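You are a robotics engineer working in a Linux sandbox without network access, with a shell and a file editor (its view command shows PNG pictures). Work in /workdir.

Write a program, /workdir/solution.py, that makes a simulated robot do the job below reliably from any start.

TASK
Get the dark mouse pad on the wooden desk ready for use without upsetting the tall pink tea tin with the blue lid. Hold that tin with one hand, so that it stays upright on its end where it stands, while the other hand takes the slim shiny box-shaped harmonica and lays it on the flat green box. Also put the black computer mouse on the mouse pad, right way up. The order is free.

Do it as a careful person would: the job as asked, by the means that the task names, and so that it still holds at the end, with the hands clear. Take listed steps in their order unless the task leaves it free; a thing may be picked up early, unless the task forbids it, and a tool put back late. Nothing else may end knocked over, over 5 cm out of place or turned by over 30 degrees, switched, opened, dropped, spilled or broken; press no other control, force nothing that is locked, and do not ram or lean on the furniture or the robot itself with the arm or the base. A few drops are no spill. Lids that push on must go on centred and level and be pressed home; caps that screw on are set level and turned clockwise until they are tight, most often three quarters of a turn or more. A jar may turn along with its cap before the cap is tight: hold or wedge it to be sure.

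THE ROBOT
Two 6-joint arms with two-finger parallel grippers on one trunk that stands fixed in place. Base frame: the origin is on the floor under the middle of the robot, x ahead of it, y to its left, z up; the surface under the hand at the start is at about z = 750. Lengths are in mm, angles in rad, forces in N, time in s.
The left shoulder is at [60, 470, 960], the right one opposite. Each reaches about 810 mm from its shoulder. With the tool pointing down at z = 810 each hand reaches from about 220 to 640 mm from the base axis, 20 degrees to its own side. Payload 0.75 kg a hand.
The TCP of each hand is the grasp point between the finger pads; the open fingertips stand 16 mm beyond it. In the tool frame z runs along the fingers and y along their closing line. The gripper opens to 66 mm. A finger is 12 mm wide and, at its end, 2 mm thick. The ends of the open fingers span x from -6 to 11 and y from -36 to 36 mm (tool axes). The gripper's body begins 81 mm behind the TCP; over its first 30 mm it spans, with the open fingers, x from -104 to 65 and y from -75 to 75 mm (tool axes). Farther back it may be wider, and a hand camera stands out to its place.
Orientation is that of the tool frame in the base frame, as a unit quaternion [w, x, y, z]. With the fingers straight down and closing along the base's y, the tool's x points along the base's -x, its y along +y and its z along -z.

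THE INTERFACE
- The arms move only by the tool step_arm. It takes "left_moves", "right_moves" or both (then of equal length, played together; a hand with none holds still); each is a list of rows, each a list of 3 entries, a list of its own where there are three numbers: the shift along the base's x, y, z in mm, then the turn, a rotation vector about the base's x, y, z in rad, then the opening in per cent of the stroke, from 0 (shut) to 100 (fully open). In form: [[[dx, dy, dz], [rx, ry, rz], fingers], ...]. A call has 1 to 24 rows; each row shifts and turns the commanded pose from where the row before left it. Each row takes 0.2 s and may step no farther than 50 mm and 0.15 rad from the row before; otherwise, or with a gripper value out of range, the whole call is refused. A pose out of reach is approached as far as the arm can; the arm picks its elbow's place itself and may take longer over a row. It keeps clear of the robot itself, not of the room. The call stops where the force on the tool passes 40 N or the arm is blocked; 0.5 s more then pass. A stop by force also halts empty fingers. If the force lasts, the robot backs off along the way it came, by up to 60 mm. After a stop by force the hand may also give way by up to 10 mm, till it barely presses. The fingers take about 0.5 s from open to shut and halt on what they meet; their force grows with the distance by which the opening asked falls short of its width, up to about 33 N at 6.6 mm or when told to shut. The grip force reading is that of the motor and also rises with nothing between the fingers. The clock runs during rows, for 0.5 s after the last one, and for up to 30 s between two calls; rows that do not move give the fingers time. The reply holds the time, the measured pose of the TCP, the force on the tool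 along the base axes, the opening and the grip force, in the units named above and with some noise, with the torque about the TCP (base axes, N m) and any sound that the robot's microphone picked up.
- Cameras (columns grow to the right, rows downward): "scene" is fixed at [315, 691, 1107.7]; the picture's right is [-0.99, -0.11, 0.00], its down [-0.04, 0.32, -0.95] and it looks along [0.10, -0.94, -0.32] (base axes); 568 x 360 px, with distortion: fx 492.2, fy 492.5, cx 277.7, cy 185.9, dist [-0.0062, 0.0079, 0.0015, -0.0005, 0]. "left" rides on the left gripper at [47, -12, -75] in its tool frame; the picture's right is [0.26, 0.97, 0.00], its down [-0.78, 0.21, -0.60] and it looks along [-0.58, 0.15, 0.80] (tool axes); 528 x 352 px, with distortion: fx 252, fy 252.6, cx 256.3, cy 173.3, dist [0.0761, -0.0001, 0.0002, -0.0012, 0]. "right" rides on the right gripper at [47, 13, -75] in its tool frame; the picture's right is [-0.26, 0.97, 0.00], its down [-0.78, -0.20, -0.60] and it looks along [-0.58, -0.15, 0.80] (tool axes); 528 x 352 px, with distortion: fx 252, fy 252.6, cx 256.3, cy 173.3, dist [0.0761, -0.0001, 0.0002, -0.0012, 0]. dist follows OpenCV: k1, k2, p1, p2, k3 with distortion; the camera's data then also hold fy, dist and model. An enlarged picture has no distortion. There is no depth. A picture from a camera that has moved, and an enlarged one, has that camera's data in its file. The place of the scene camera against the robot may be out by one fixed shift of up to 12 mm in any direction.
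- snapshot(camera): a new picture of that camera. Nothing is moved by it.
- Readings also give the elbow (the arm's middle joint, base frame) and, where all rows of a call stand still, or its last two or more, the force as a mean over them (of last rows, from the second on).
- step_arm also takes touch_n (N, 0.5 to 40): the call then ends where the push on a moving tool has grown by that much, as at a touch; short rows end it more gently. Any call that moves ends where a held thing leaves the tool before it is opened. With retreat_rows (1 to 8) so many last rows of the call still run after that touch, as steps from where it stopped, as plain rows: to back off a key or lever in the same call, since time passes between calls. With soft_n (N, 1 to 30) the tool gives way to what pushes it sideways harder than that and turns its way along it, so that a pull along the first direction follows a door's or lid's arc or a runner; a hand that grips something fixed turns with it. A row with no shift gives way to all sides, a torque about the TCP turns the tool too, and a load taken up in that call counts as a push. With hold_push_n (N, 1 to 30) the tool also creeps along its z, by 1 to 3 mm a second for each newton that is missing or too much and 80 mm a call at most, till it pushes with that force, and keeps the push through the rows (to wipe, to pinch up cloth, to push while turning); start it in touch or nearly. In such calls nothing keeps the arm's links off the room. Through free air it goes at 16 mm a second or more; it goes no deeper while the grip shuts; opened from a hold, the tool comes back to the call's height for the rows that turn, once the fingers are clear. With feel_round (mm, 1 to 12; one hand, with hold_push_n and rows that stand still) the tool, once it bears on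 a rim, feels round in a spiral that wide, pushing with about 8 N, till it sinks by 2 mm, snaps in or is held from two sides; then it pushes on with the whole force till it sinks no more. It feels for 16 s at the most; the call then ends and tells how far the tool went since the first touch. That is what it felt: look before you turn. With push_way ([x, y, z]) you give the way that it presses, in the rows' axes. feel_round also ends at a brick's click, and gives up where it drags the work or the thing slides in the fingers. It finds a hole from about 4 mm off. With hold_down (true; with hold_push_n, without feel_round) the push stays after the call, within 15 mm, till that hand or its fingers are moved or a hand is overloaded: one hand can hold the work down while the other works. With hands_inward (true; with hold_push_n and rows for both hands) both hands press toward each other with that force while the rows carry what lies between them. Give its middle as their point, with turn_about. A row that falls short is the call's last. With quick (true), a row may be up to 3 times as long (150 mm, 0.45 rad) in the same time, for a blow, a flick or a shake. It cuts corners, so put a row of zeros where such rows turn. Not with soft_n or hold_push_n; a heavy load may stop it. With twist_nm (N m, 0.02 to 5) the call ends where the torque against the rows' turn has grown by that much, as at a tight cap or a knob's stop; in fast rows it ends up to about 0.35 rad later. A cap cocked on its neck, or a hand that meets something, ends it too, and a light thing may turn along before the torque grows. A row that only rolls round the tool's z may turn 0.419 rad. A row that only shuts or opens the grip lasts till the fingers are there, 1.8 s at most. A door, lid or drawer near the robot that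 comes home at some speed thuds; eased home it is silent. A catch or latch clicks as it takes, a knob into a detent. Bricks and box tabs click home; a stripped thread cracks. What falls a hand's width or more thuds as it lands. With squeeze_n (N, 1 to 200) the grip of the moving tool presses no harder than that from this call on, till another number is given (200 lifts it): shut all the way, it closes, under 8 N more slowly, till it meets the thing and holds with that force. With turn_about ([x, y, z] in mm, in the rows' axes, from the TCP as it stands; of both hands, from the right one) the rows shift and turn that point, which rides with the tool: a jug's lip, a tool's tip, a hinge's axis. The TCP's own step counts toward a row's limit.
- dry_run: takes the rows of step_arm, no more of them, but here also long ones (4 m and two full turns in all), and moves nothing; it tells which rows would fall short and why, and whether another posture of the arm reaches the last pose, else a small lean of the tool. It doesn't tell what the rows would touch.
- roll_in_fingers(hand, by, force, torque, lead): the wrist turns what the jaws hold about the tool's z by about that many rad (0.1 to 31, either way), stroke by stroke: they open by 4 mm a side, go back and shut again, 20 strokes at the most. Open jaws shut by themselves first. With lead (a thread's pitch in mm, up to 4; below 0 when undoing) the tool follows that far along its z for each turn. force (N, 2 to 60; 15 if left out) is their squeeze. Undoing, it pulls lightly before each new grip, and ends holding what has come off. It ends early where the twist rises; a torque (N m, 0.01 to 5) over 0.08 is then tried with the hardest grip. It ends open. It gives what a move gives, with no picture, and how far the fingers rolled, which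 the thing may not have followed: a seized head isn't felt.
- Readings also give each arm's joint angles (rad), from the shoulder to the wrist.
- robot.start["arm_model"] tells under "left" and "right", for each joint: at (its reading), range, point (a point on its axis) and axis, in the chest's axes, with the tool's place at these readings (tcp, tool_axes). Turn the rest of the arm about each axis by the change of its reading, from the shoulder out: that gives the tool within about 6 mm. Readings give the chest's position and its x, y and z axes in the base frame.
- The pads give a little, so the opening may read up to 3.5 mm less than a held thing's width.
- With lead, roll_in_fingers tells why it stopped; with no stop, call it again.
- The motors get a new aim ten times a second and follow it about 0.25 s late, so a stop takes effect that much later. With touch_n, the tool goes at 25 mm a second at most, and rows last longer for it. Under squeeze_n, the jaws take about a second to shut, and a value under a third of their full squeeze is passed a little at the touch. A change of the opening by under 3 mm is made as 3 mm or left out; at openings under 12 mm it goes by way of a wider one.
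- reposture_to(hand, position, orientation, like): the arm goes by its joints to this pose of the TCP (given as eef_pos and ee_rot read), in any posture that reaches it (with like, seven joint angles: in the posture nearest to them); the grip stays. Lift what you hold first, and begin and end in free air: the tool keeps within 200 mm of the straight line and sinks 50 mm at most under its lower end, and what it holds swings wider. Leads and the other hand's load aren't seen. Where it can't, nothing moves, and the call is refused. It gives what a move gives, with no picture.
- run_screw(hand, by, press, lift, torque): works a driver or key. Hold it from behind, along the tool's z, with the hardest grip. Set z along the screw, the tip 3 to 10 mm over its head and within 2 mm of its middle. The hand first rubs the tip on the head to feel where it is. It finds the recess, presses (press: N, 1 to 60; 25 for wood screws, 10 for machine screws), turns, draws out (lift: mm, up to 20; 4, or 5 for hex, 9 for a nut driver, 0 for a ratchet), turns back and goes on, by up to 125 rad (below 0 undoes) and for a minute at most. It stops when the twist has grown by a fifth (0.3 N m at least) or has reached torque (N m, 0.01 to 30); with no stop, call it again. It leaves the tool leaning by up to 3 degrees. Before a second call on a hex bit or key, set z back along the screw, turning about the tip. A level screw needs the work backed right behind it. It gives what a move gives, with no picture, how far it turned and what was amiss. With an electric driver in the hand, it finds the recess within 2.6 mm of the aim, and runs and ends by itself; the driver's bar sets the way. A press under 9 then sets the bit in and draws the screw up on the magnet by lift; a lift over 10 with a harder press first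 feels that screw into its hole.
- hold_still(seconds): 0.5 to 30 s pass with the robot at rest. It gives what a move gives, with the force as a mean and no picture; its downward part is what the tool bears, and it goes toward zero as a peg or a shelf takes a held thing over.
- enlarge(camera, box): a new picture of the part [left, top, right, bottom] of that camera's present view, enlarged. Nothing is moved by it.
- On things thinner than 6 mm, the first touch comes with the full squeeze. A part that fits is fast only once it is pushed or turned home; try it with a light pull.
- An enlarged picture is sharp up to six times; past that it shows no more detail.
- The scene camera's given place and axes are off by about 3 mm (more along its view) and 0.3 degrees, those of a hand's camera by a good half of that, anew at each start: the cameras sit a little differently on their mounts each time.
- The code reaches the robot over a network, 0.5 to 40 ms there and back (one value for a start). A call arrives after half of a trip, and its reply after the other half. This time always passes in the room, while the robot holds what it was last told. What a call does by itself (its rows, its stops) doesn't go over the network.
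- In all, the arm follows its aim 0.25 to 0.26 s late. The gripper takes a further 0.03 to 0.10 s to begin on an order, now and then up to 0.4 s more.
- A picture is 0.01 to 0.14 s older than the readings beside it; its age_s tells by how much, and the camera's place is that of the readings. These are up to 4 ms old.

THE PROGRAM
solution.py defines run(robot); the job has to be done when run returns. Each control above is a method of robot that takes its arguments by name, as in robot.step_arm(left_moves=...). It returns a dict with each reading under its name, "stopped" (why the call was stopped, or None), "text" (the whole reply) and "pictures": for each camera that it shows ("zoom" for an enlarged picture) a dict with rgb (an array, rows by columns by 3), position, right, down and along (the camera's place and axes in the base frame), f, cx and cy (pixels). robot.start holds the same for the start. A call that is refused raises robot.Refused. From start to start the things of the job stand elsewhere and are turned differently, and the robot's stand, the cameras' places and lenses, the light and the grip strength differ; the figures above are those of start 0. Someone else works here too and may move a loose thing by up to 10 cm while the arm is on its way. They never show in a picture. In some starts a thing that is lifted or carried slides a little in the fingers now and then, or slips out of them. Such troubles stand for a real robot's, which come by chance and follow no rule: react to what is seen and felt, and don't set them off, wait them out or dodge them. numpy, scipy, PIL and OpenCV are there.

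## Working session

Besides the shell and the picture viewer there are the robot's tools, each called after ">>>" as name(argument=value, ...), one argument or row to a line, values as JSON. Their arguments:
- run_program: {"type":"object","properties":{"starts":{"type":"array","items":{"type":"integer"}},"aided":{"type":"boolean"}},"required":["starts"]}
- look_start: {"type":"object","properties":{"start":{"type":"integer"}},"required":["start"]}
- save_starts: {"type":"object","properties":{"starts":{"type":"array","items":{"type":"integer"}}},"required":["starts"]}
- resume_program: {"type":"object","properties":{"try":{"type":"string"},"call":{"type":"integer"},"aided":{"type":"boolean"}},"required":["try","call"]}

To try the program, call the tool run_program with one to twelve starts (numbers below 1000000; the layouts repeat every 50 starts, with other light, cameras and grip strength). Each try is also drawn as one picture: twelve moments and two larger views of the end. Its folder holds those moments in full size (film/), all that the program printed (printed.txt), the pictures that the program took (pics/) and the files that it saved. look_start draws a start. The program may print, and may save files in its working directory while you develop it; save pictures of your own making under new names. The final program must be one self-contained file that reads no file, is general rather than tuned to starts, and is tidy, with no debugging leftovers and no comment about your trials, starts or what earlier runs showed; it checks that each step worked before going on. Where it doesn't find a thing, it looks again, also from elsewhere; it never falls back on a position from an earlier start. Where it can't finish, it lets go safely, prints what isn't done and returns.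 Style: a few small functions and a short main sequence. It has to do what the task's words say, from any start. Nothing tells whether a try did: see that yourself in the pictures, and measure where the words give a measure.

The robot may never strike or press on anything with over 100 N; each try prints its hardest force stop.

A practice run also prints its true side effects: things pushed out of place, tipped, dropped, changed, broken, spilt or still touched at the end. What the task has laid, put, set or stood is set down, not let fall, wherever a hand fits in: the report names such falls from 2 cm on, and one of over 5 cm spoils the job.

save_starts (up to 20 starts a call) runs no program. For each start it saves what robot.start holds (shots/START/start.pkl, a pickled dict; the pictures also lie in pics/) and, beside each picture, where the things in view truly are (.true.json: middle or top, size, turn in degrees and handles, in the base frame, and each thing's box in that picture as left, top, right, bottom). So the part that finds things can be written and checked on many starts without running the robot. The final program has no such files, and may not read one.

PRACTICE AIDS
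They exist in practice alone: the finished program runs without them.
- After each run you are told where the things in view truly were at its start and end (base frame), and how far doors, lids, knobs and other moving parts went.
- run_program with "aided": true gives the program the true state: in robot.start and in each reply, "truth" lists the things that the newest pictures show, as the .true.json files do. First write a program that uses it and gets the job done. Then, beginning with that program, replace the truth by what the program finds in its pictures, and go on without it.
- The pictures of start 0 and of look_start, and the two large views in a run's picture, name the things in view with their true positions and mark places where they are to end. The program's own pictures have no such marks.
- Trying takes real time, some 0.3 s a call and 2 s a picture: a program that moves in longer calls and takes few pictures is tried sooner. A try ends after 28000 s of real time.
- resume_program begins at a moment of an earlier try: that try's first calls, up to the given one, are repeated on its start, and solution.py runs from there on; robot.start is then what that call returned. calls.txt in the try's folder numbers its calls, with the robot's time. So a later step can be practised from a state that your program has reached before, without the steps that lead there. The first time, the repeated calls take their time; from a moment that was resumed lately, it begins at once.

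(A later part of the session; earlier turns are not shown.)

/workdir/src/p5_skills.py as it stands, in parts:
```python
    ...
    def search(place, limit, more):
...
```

>>> run_program(
  starts=[224546],
)

```text
start 224546: the program ran to its end; ended at 596 s after 202 calls; force stops 0; side effects: none; picture: runs/056_start224546/film.png
truly, at the start (base frame, mm): tea tin middle [588.0, 194.0, 809.0], turned 172.0 degrees; harmonica middle [477.0, 23.0, 763.0], turned 97.0 degrees; green string box middle [402.0, -116.0, 755.0], turned -31.0 degrees; wireless mouse middle [608.0, -110.0, 769.0], turned 3.0 degrees; computer glass door middle [542.0, -207.0, 958.0], turned to 0.0 degrees (shut 0.0, open 42.0); toy robot middle [413.0, -231.0, 820.0], turned -140.0 degrees; green string box flap middle [402.0, -117.0, 761.0], turned to -0.0 degrees (shut 0.0, open 150.0); furry clip microphone middle [567.0, 580.0, 1009.0], turned -90.0 degrees; boom upper arm middle [518.0, 530.0, 965.0], turned to 0.0 degrees (shut -12.0, open 45.0); boom upper link middle [533.0, 546.0, 945.0], turned to 0.0 degrees (shut -12.0, open 45.0); mobile phone middle [386.0, 780.0, 754.0], turned -78.0 degrees; upper case fan middle [455.0, -410.0, 986.0], turned to 0.0 degrees (shut 0.0, open 360.0); orange usb stick middle [374.0, 855.0, 754.0], turned -71.0 degrees; boom elbow middle [633.0, 655.0, 1004.0], turned to -0.0 degrees (shut -35.0, open 15.0); tuner power button middle [413.0, 886.0, 768.0], slid to -0.0 (shut 0.0, open 2.0); string winder head middle [495.0, 814.0, 757.0], turned to 0.0 degrees (shut 0.0, open 360.0)
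truly, at the end (base frame, mm): tea tin middle [597.0, 190.0, 809.0], turned 171.0 degrees; harmonica middle [405.0, -118.0, 772.0], turned -75.0 degrees; green string box middle [402.0, -116.0, 755.0], turned -31.0 degrees; wireless mouse middle [531.0, 79.0, 772.0], turned -52.0 degrees; mouse pad top [559.0, 140.0, 753.0], turned -90.0 degrees; foam windscreen middle [344.0, 342.0, 981.0], turned 136.0 degrees; microphone middle [337.0, 337.0, 949.0], turned to -0.0 degrees (shut -25.0, open 25.0); boom head middle [389.0, 397.0, 903.0], turned to -0.0 degrees (shut -45.0, open 12.0); microphone cable middle [345.0, 346.0, 868.0]; microphone plug middle [319.0, 323.0, 866.0], turned -90.0 degrees; boom upper arm middle [518.0, 530.0, 965.0], turned to 0.0 degrees (shut -12.0, open 45.0); upper case fan middle [455.0, -410.0, 986.0], turned to 0.0 degrees (shut 0.0, open 360.0); boom upper link middle [533.0, 546.0, 945.0], turned to 0.0 degrees (shut -12.0, open 45.0); furry clip microphone middle [567.0, 580.0, 1009.0], turned -90.0 degrees; toy robot middle [413.0, -231.0, 820.0], turned -140.0 degrees; lower case fan middle [455.0, -410.0, 864.0], turned to 0.0 degrees (shut 0.0, open 360.0)
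truly, parts that move: computer glass door turns from 0 (shut) to 42 (open) degrees: 0 at the start, 0 to 0 on the way, 0 at the end; green string box flap turns from 0 (shut) to 150 (open) degrees: -0 at the start, -0 to -0 on the way, -0 at the end; boom upper arm turns from -12 (shut) to 45 (open) degrees: 0 at the start, 0 to 0 on the way, 0 at the end; boom upper link turns from -12 (shut) to 45 (open) degrees: 0 at the start, 0 to 0 on the way, 0 at the end; upper case fan turns from 0 (shut) to 360 (open) degrees: 0 at the start, 0 to 0 on the way, 0 at the end; boom elbow turns from -35 (shut) to 15 (open) degrees: -0 at the start, -0 to -0 on the way, -0 at the end; tuner power button slides from 0 (shut) to 2 (open) mm: -0 at the start, -0 to -0 on the way, -0 at the end; string winder head turns from 0 (shut) to 360 (open) degrees: 0 at the start, 0 to 0 on the way, 0 at the end
```

View /workdir/runs/055_start860048/film.png

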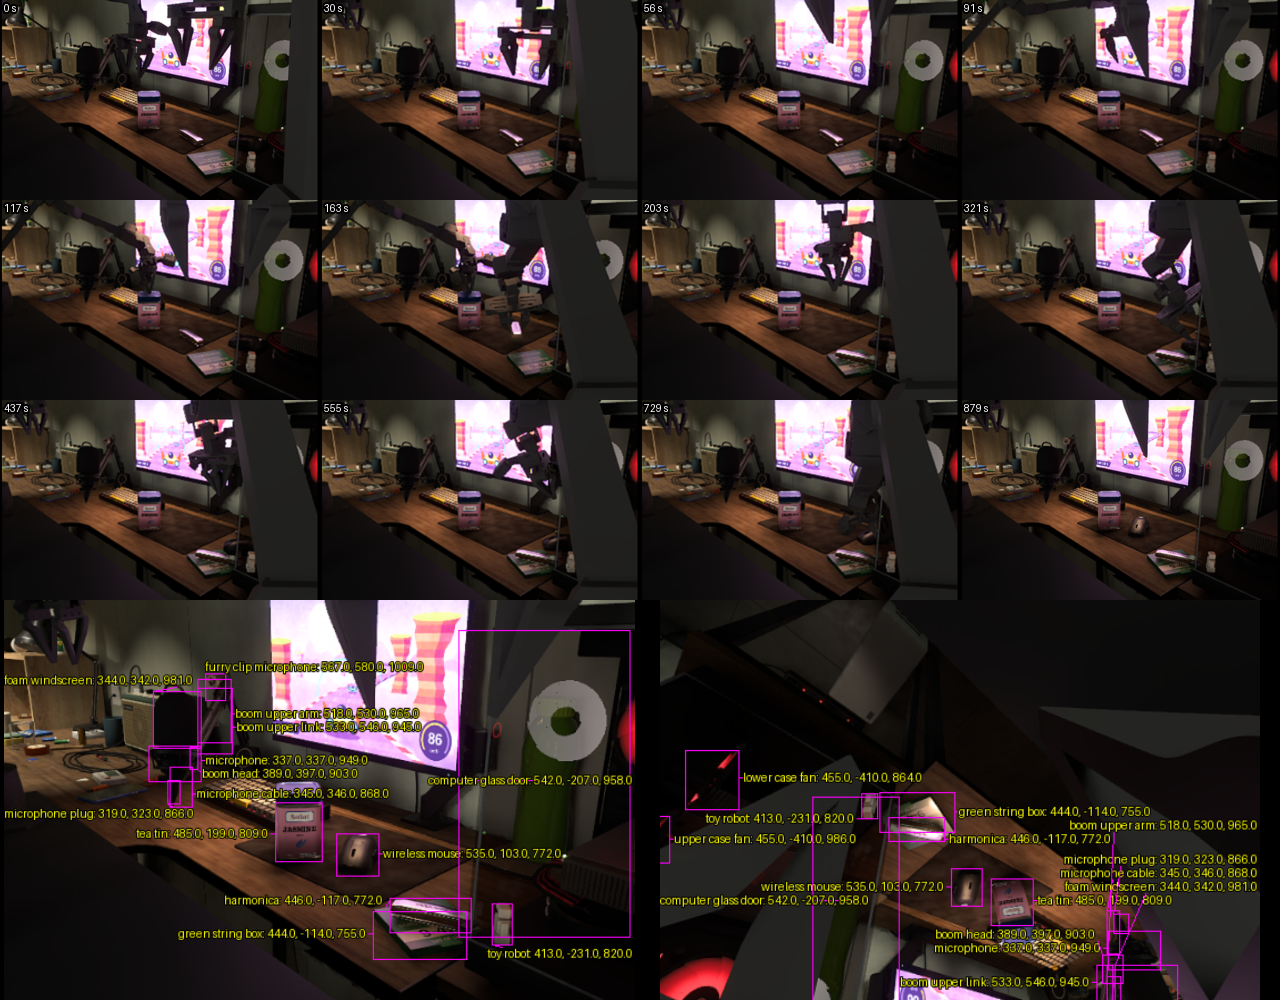

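```bash
cd /workdir/runs; ls 053_start774267/film 053_start774267/pics | head -60; cat 053_start774267/pics/$(ls 053_start774267/pics | grep json | tail -1) | head -c 900; echo; cmp ../solution.py 056_start224546/solution.py && echo same
python - <<'E'
import glob
for d in sorted(glob.glob('05[3-6]_*')):
    L=[l.split() for l in open(d+'/calls.txt')]; out=[]; n=0
    for l in L:
        if l[-1]=='snapshot': out.append(f'{n}@{float(l[1]):.0f}'); n=0
        else: n+=1
    print(d[4:].ljust(12),' '.join(out[10:]),n)
E
```

```text
053_start774267/film:
00_0s.png
01_25s.png
02_43s.png
03_66s.png
04_92s.png
05_111s.png
06_153s.png
07_185s.png
08_252s.png
09_327s.png
10_393s.png
11_444s.png

053_start774267/pics:
000_left.json
000_left.png
000_right.json
000_right.png
000_scene.json
000_scene.png
002_right.json
002_right.png
005_right.json
005_right.png
007_right.json
007_right.png
014_right.json
014_right.png
017_right.json
017_right.png
021_right.json
021_right.png
024_right.json
024_right.png
026_right.json
026_right.png
035_left.json
035_left.png
038_left.json
038_left.png
042_left.json
042_left.png
048_left.json
048_left.png
065_right.json
065_right.png
094_right.json
094_right.png
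096_right.json
096_right.png
104_right.json
104_right.png
109_right.json
109_right.png
111_right.json
111_right.png
128_right.json
128_right.png
132_right.json
{"position": [320.5, -125.5, 1028.4], "right": [0.4565, -0.8867, 0.072], "down": [-0.8415, -0.4041, 0.3586], "along": [-0.2889, -0.2243, -0.9307], "f": 252.0, "cx": 256.3, "cy": 173.3, "fy": 252.6, "dist": [0.0761, -0.0001, 0.0002, -0.0012, 0], "model": "radial", "age_s": 0.022}
same
start321577  2@83 6@137 12@201 10@227 8@258 12@324 24@392 1@394 7@415 4@439 19@493 1@497 1@500 1@505 3
start371958  2@86 4@104 11@141 21@191 1@193 6@212 3@234 16@277 1@280 1@286 1@287 3
start445991  3@85 3@101 10@138 22@196 1@198 6@217 3@235 18@282 1@284 1@289 1@290 3
start553184  2@80 4@98 14@145 22@202 1@204 7@225 3@263 2@269 15@306 2@314 2@321 2@357 11@386 1@388 1@393 2@414 11@448 1@461 12@489 1@493 2@507 13@540 1@543 2@556 18@599 1@603 1@606 1@608 3
start577768  2@83 3@98 11@140 19@194 1@196 6@212 3@250 14@282 2@316 2@321 12@349 2@368 16@411 1@414 1@417 1@418 3
start591789  2@78 5@101 14@147 20@200 1@202 7@224 3@264 2@269 12@295 2@314 19@367 1@370 1@373 1@375 3
start606924  2@80 5@102 14@148 21@206 1@208 8@234 4@261 18@305 1@308 1@313 1@315 3
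start774267  2@85 3@102 11@144 23@197 1@199 6@216 3@253 1@258 14@298 2@330 10@357 1@372 18@424 1@426 1@431 1@433 3
start408305  2@82 4@99 11@139 24@193 1@194 6@213 3@242 11@268 1@280 17@323 1@325 2@332 1@334 3
start458870  2@80 2@92 11@134 28@205 1@206 8@233 3@259 1@263 17@315 2@321 1@327 2@343 17@385 1@388 1@391 1@393 3
start75628   2@79 4@96 10@132 19@186 1@189 6@210 5@249 2@256 12@283 1@285 2@291 2@310 19@353 1@355 1@359 1@361 3
start860048  2@85 4@102 11@139 19@188 1@189 6@207 4@247 2@253 12@285 2@322 11@354 3@394 1@398 14@438 2@468 2@472 11@499 1@527 2@532 13@557 1@584 2@590 12@619 1@653 11@682 1@685 1@690 3@731 2@738 12@770 2@809 19@861 1@864 1@867 1@869 3
start224546  2@84 3@98 12@139 16@174 1@177 1@188 23@248 1@250 8@274 4@316 2@322 15@361 2@369 1@374 2@414 11@446 1@473 2@478 13@504 1@506 1@511 2@529 17@578 1@582 1@585 1@586 3
```

```bash
cd /workdir/runs; python - <<'E'
import glob,re
from PIL import Image, ImageDraw
import numpy as np
runs=sorted(glob.glob('05[3-6]_*'))
when={'321577':375,'371958':175,'445991':178,'553184':185,'577768':177,'591789':183,'606924':187,'774267':178,'408305':175,'458870':180,'75628':168,'860048':170,'224546':230}
W,H=426,270
def g(im): return Image.fromarray((255*(np.asarray(im.convert('RGB'))/255)**.65).astype('uint8'))
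for part,(a,b) in enumerate(((0,7),(7,13))):
    M=Image.new('RGB',(W*4,H*4))
    for k,d in enumerate(runs[a:b]):
        s=d.split('start')[1]; F=sorted(glob.glob(d+'/film/*.png')); T=[int(re.search(r'_(\d+)s',f.split('/')[-1]).group(1)) for f in F]
        mid=F[int(np.argmin([abs(t-when[s]) for t in T]))]
        for j,f in enumerate((mid,F[-1])):
            im=g(Image.open(f)).resize((W,H)); ImageDraw.Draw(im).text((4,H-14),s+' '+f.split('_')[-1],fill='yellow')
            M.paste(im,(W*(2*(k%2)+j),H*(k//2)))
    M.save(f'/workdir/dev/last{part}.png')
E
```

```text
(no output)
```

View /workdir/dev/last0.png

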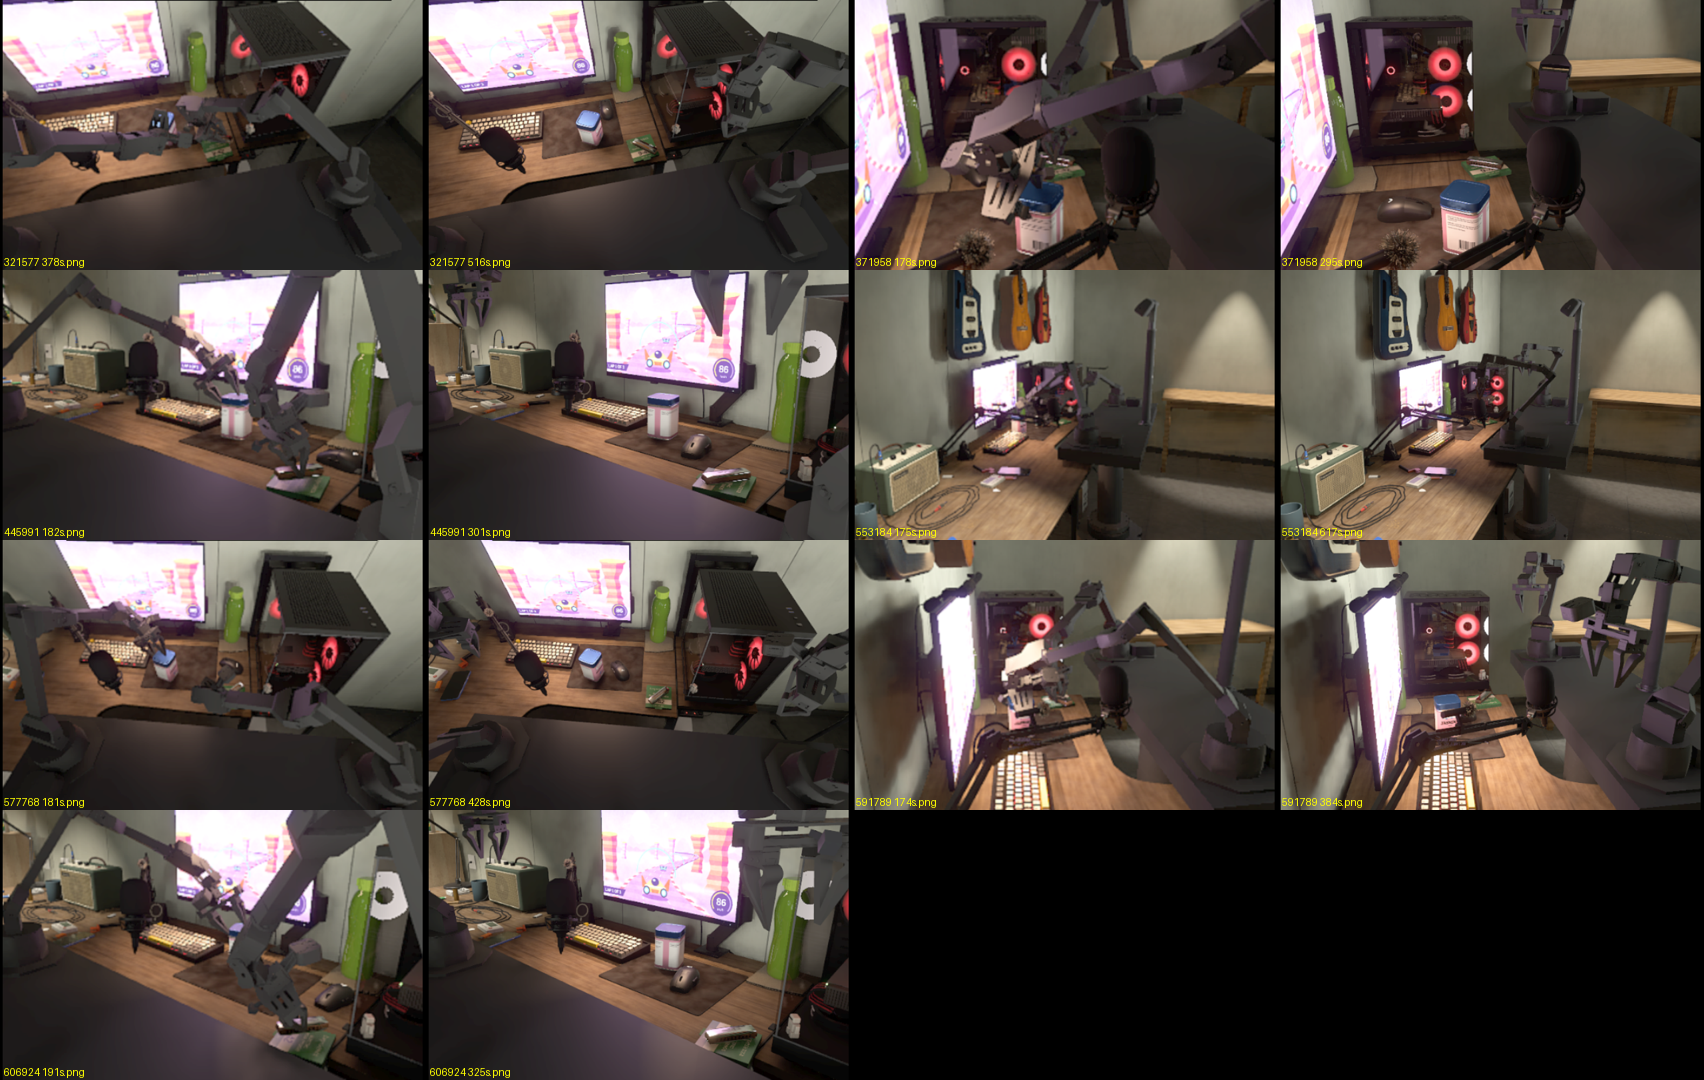

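View /workdir/dev/last1.png

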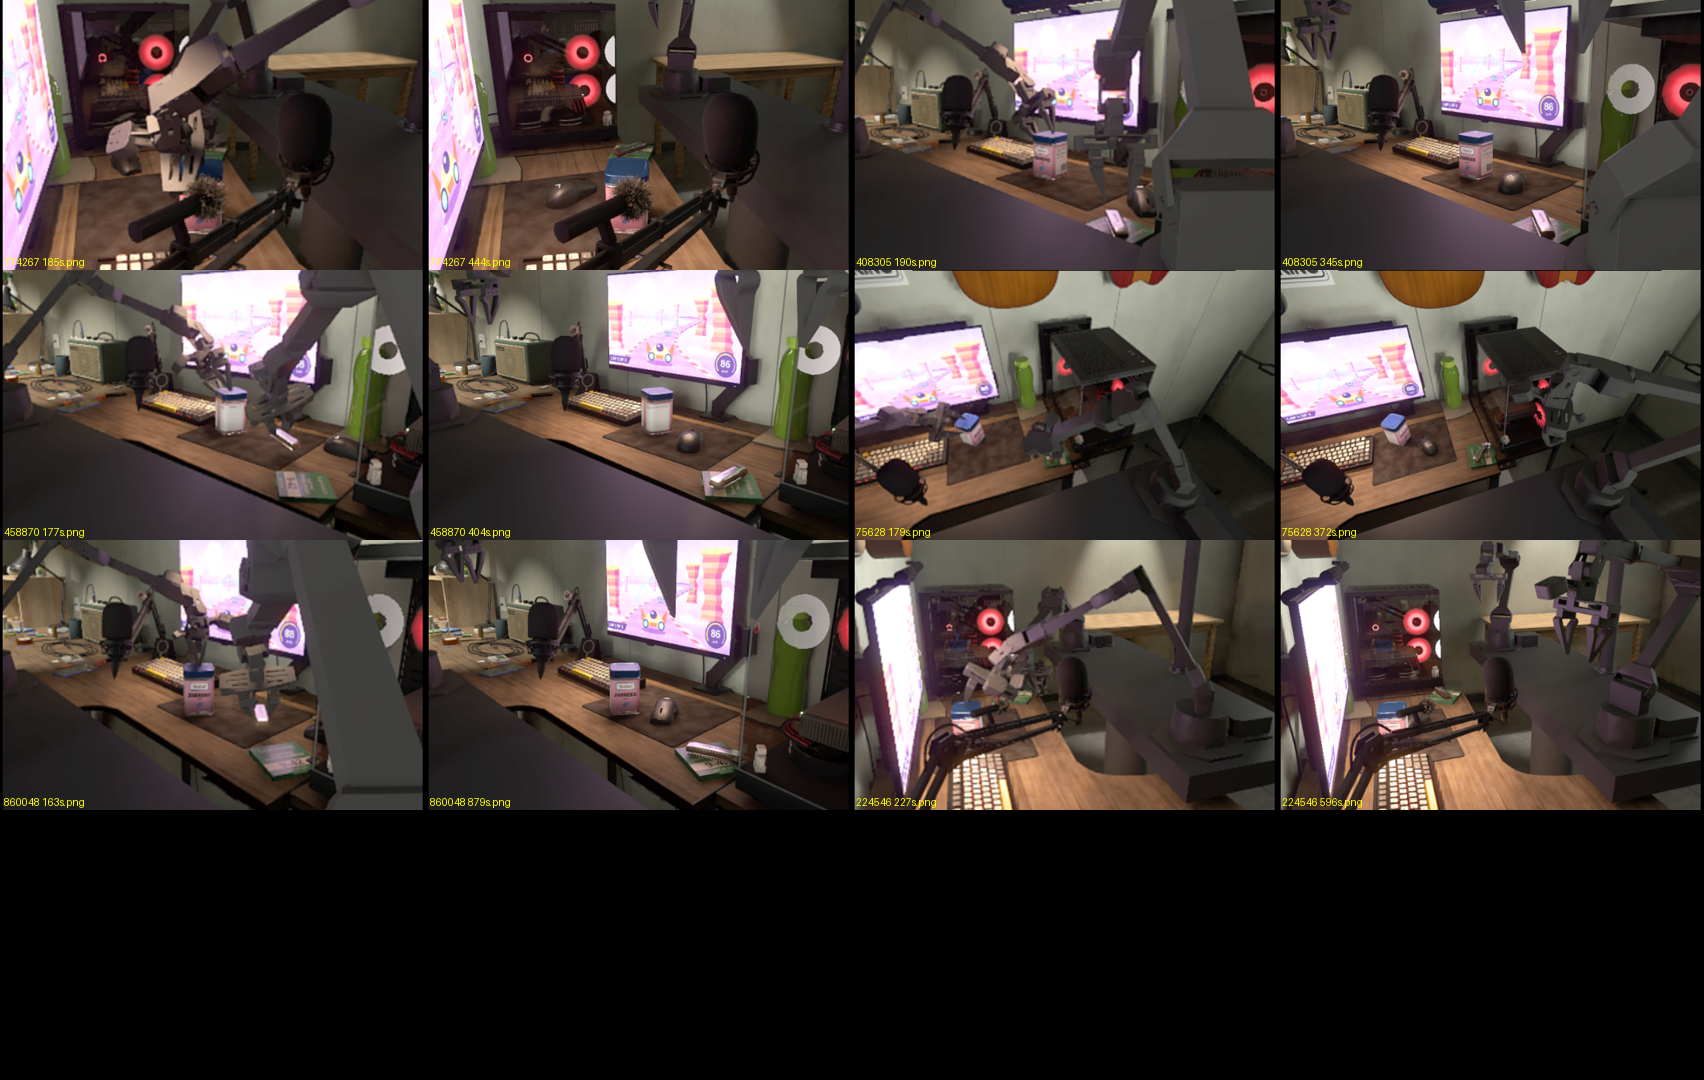

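```bash
cd /workdir/runs; python - <<'E'
import glob
from PIL import Image, ImageDraw
import numpy as np
def g(im): return Image.fromarray((255*(np.asarray(im.convert('RGB'))/255)**.6).astype('uint8'))
cases=[('053_start553184',269),('053_start577768',250),('054_start458870',263),('056_start224546',139),('056_start224546',322)]
W,H=400,267; M=Image.new('RGB',(W*4,H*5))
for r,(d,t0) in enumerate(cases):
    L=[l.split() for l in open(d+'/calls.txt')]; snaps=[(int(l[0]),float(l[1])) for l in L if l[-1]=='snapshot']
    P=[f for f in sorted(glob.glob(d+'/pics/*.png')) if not f.split('/')[-1].startswith('000')]
    i=int(np.argmin([abs(t-t0) for _,t in snaps])); print(d,snaps[i:i+4],len(P),len(snaps),[(l[0],l[1]) for l in L[snaps[i][0]:snaps[i+1][0]]])
    for j in range(4):
        im=g(Image.open(P[i+j])).resize((W,H)); ImageDraw.Draw(im).text((4,4),f'{d[9:]} call {snaps[i+j][0]} t {snaps[i+j][1]}',fill='yellow'); M.paste(im,(W*j,H*r))
M.save('/workdir/dev/last2.png')
E
```

```text
053_start553184 [(91, 269.3), (107, 305.6), (110, 313.8), (113, 320.6)] 38 38 [('92', '273.6'), ('93', '274.8'), ('94', '276.3'), ('95', '277.6'), ('96', '279.8'), ('97', '281.1'), ('98', '282.2'), ('99', '284.4'), ('100', '289.7'), ('101', '294.0'), ('102', '295.0'), ('103', '296.1'), ('104', '299.0'), ('105', '304.0'), ('106', '305.6'), ('107', '305.6')]
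053_start577768 [(80, 249.6), (95, 281.5), (98, 316.0), (101, 320.8)] 26 26 [('81', '253.7'), ('82', '256.2'), ('83', '257.4'), ('84', '258.5'), ('85', '259.7'), ('86', '262.4'), ('87', '264.1'), ('88', '269.5'), ('89', '271.4'), ('90', '272.3'), ('91', '273.4'), ('92', '275.8'), ('93', '280.0'), ('94', '281.5'), ('95', '281.5')]
054_start458870 [(93, 262.6), (111, 314.8), (114, 321.3), (116, 326.9)] 26 26 [('94', '266.5'), ('95', '268.6'), ('96', '273.7'), ('97', '274.8'), ('98', '275.9'), ('99', '277.5'), ('100', '279.8'), ('101', '285.1'), ('102', '290.4'), ('103', '295.7'), ('104', '301.0'), ('105', '303.1'), ('106', '304.1'), ('107', '305.2'), ('108', '308.5'), ('109', '313.2'), ('110', '314.8'), ('111', '314.8')]
056_start224546 [(49, 139.1), (66, 174.4), (68, 176.8), (70, 188.2)] 36 36 [('50', '141.9'), ('51', '143.4'), ('52', '145.7'), ('53', '147.4'), ('54', '150.2'), ('55', '151.7'), ('56', '153.4'), ('57', '154.7'), ('58', '160.3'), ('59', '162.2'), ('60', '164.7'), ('61', '165.6'), ('62', '166.9'), ('63', '169.5'), ('64', '170.8'), ('65', '174.4'), ('66', '174.4')]
056_start224546 [(113, 321.9), (129, 361.2), (132, 368.8), (134, 374.4)] 36 36 [('114', '325.9'), ('115', '327.4'), ('116', '328.5'), ('117', '329.7'), ('118', '332.0'), ('119', '333.5'), ('120', '338.8'), ('121', '344.1'), ('122', '348.5'), ('123', '349.4'), ('124', '350.5'), ('125', '353.4'), ('126', '354.8'), ('127', '359.6'), ('128', '361.2'), ('129', '361.2')]
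```

View /workdir/dev/last2.png

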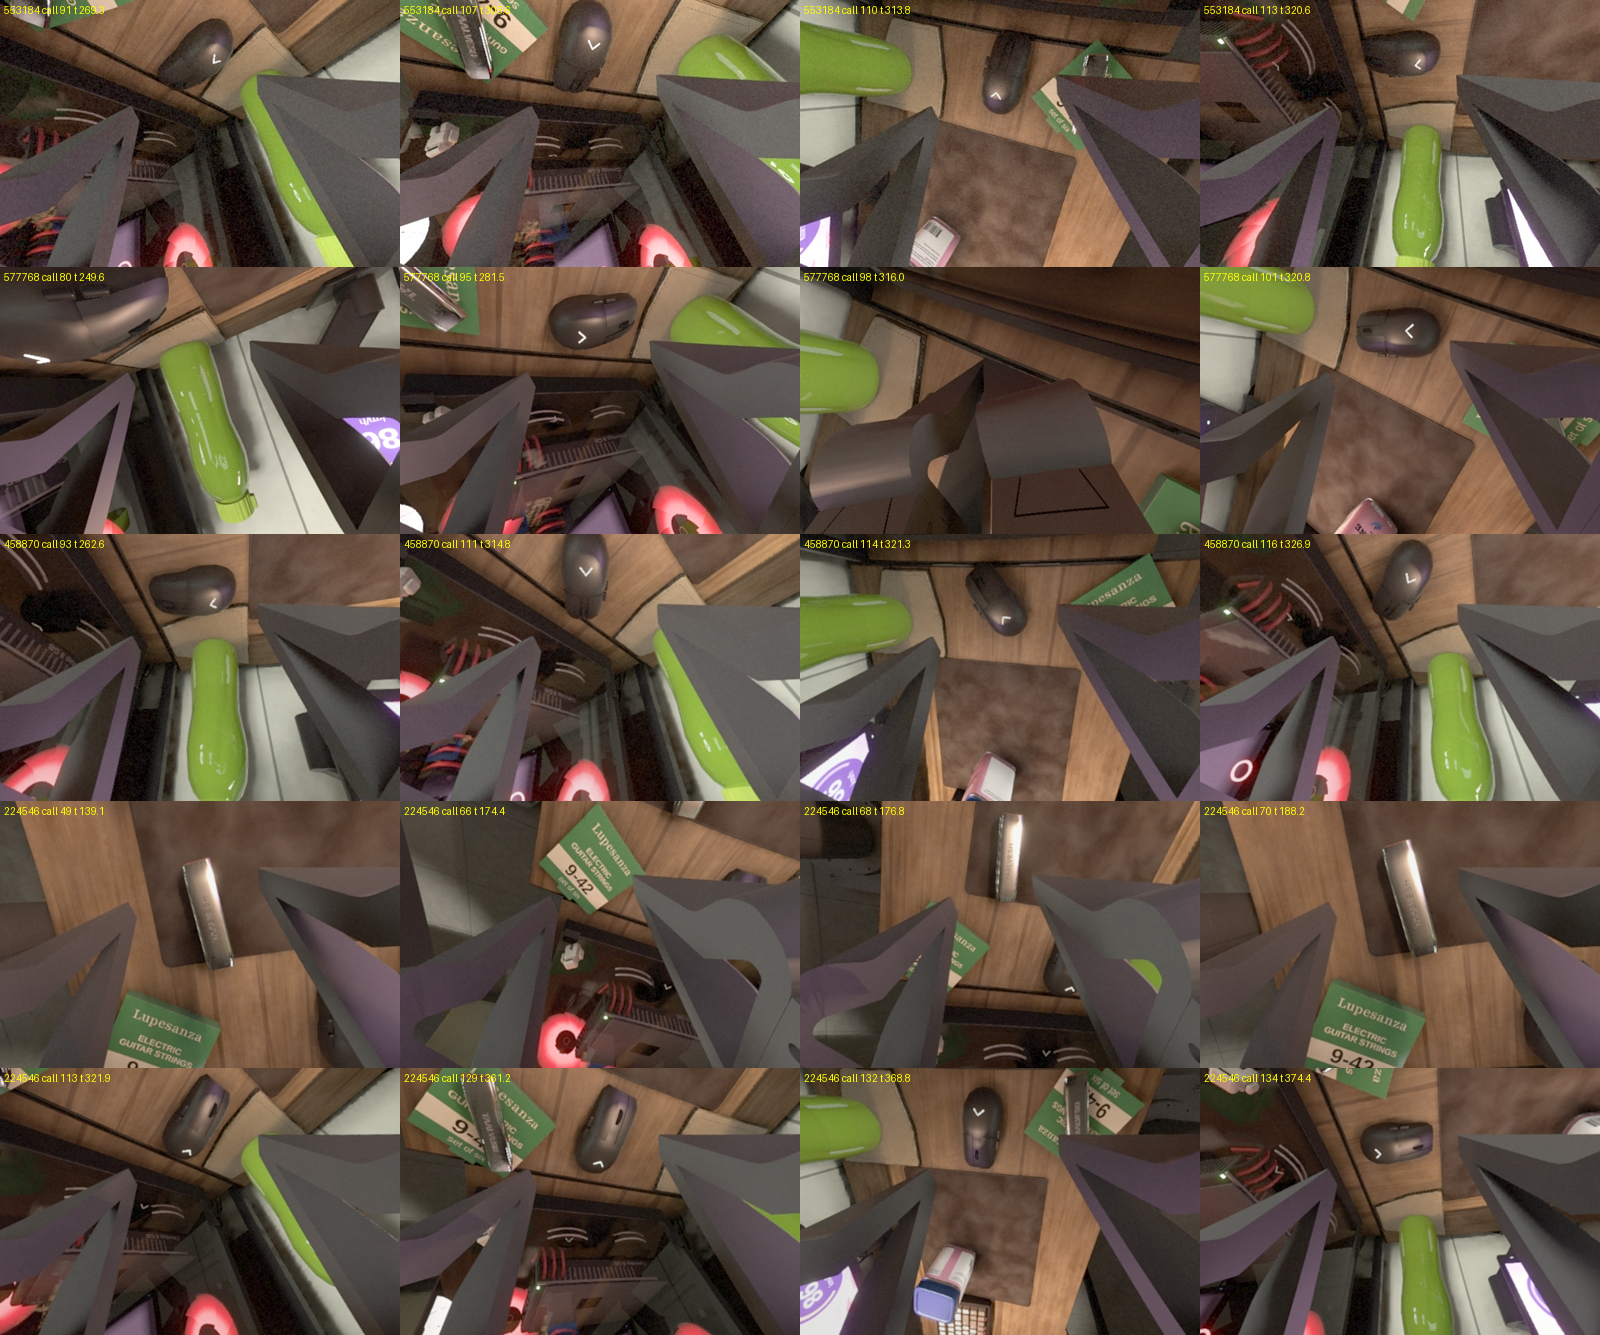

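```bash
cd /workdir; cmp solution.py old/final_d.py && cat > solution.py <<'E'
def run(robot):
    print(robot.start.get('stopped'), robot.start['right_grip_width'], robot.start['left_grip_width'], robot.start['left_finger_force'], robot.start['right_eef_pos'], robot.start.get('heard'))
E
cat solution.py
```

```text
def run(robot):
    print(robot.start.get('stopped'), robot.start['right_grip_width'], robot.start['left_grip_width'], robot.start['left_finger_force'], robot.start['right_eef_pos'], robot.start.get('heard'))
```

>>> resume_program(
  try="056_start224546",
  call=60,
)

```text
start 224546: the program ran to its end; ended at 165 s after 0 calls; force stops 0; side effects: tea tin is still touched; tea tin/cap is still touched; picture: runs/057_start224546/film.png
truly, at the start (base frame, mm): tea tin middle [588.0, 194.0, 809.0], turned 172.0 degrees; harmonica middle [477.0, 23.0, 763.0], turned 97.0 degrees; green string box middle [402.0, -116.0, 755.0], turned -31.0 degrees; wireless mouse middle [608.0, -110.0, 769.0], turned 3.0 degrees; computer glass door middle [542.0, -207.0, 958.0], turned to 0.0 degrees (shut 0.0, open 42.0); toy robot middle [413.0, -231.0, 820.0], turned -140.0 degrees; green string box flap middle [402.0, -117.0, 761.0], turned to -0.0 degrees (shut 0.0, open 150.0); furry clip microphone middle [567.0, 580.0, 1009.0], turned -90.0 degrees; boom upper arm middle [518.0, 530.0, 965.0], turned to 0.0 degrees (shut -12.0, open 45.0); boom upper link middle [533.0, 546.0, 945.0], turned to 0.0 degrees (shut -12.0, open 45.0); mobile phone middle [386.0, 780.0, 754.0], turned -78.0 degrees; upper case fan middle [455.0, -410.0, 986.0], turned to 0.0 degrees (shut 0.0, open 360.0); orange usb stick middle [374.0, 855.0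, 754.0], turned -71.0 degrees; boom elbow middle [633.0, 655.0, 1004.0], turned to -0.0 degrees (shut -35.0, open 15.0); tuner power button middle [413.0, 886.0, 768.0], slid to -0.0 (shut 0.0, open 2.0); string winder head middle [495.0, 814.0, 757.0], turned to 0.0 degrees (shut 0.0, open 360.0)
truly, at the end (base frame, mm): tea tin middle [592.0, 191.0, 809.0], turned 171.0 degrees; harmonica middle [473.0, 25.0, 763.0], turned 99.0 degrees; green string box middle [402.0, -116.0, 755.0], turned -31.0 degrees; wireless mouse middle [608.0, -110.0, 769.0], turned 3.0 degrees; lid middle [592.0, 191.0, 860.0], turned 171.0 degrees; mouse pad middle [557.0, 140.0, 751.0], turned -89.0 degrees; page down key middle [572.0, 316.0, 782.0], slid to -0.0 (shut 0.0, open 4.0); page up key middle [591.0, 316.0, 784.0], slid to -0.0 (shut 0.0, open 4.0); end key middle [553.0, 317.0, 780.0], slid to -0.0 (shut 0.0, open 4.0); green string box flap middle [402.0, -117.0, 761.0], turned to -0.0 degrees (shut 0.0, open 150.0); forward arrow key middle [534.0, 318.0, 778.0], slid to -0.0 (shut 0.0, open 4.0); main mouse button middle [591.0, -81.0, 774.0], slid to -0.0 (shut 0.0, open 1.0); up arrow key middle [553.0, 336.0, 780.0], slid to -0.0 (shut 0.0, open 4.0); backslash key middle [591.0, 340.0, 784.0], slid to -0.0 (shut 0.0, open 4.0); down arrow key middle [534.0, 337.0, 778.0], slid to -0.0 (shut 0.0, open 4.0); enter key middle [573.0, 347.0, 782.0], slid to -0.0 (shut 0.0, open 4.0)
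truly, parts that move: computer glass door turns from 0 (shut) to 42 (open) degrees: 0 at the start, 0 to 0 on the way, 0 at the end; green string box flap turns from 0 (shut) to 150 (open) degrees: -0 at the start, -0 to -0 on the way, -0 at the end; boom upper arm turns from -12 (shut) to 45 (open) degrees: 0 at the start, 0 to 0 on the way, 0 at the end; boom upper link turns from -12 (shut) to 45 (open) degrees: 0 at the start, 0 to 0 on the way, 0 at the end; upper case fan turns from 0 (shut) to 360 (open) degrees: 0 at the start, 0 to 0 on the way, 0 at the end; boom elbow turns from -35 (shut) to 15 (open) degrees: -0 at the start, -0 to -0 on the way, -0 at the end; tuner power button slides from 0 (shut) to 2 (open) mm: -0 at the start, -0 to -0 on the way, -0 at the end; string winder head turns from 0 (shut) to 360 (open) degrees: 0 at the start, 0 to 0 on the way, 0 at the end
None 0.0 49.9 6.5 [460.8, 15.5, 804.1] None
```

```bash
cd /workdir; cp old/final_d.py solution.py; cmp solution.py runs/056_start224546/solution.py && echo restored; cat runs/057*/printed.txt
```

```text
restored
None 0.0 49.9 6.5 [460.8, 15.5, 804.1] None
```

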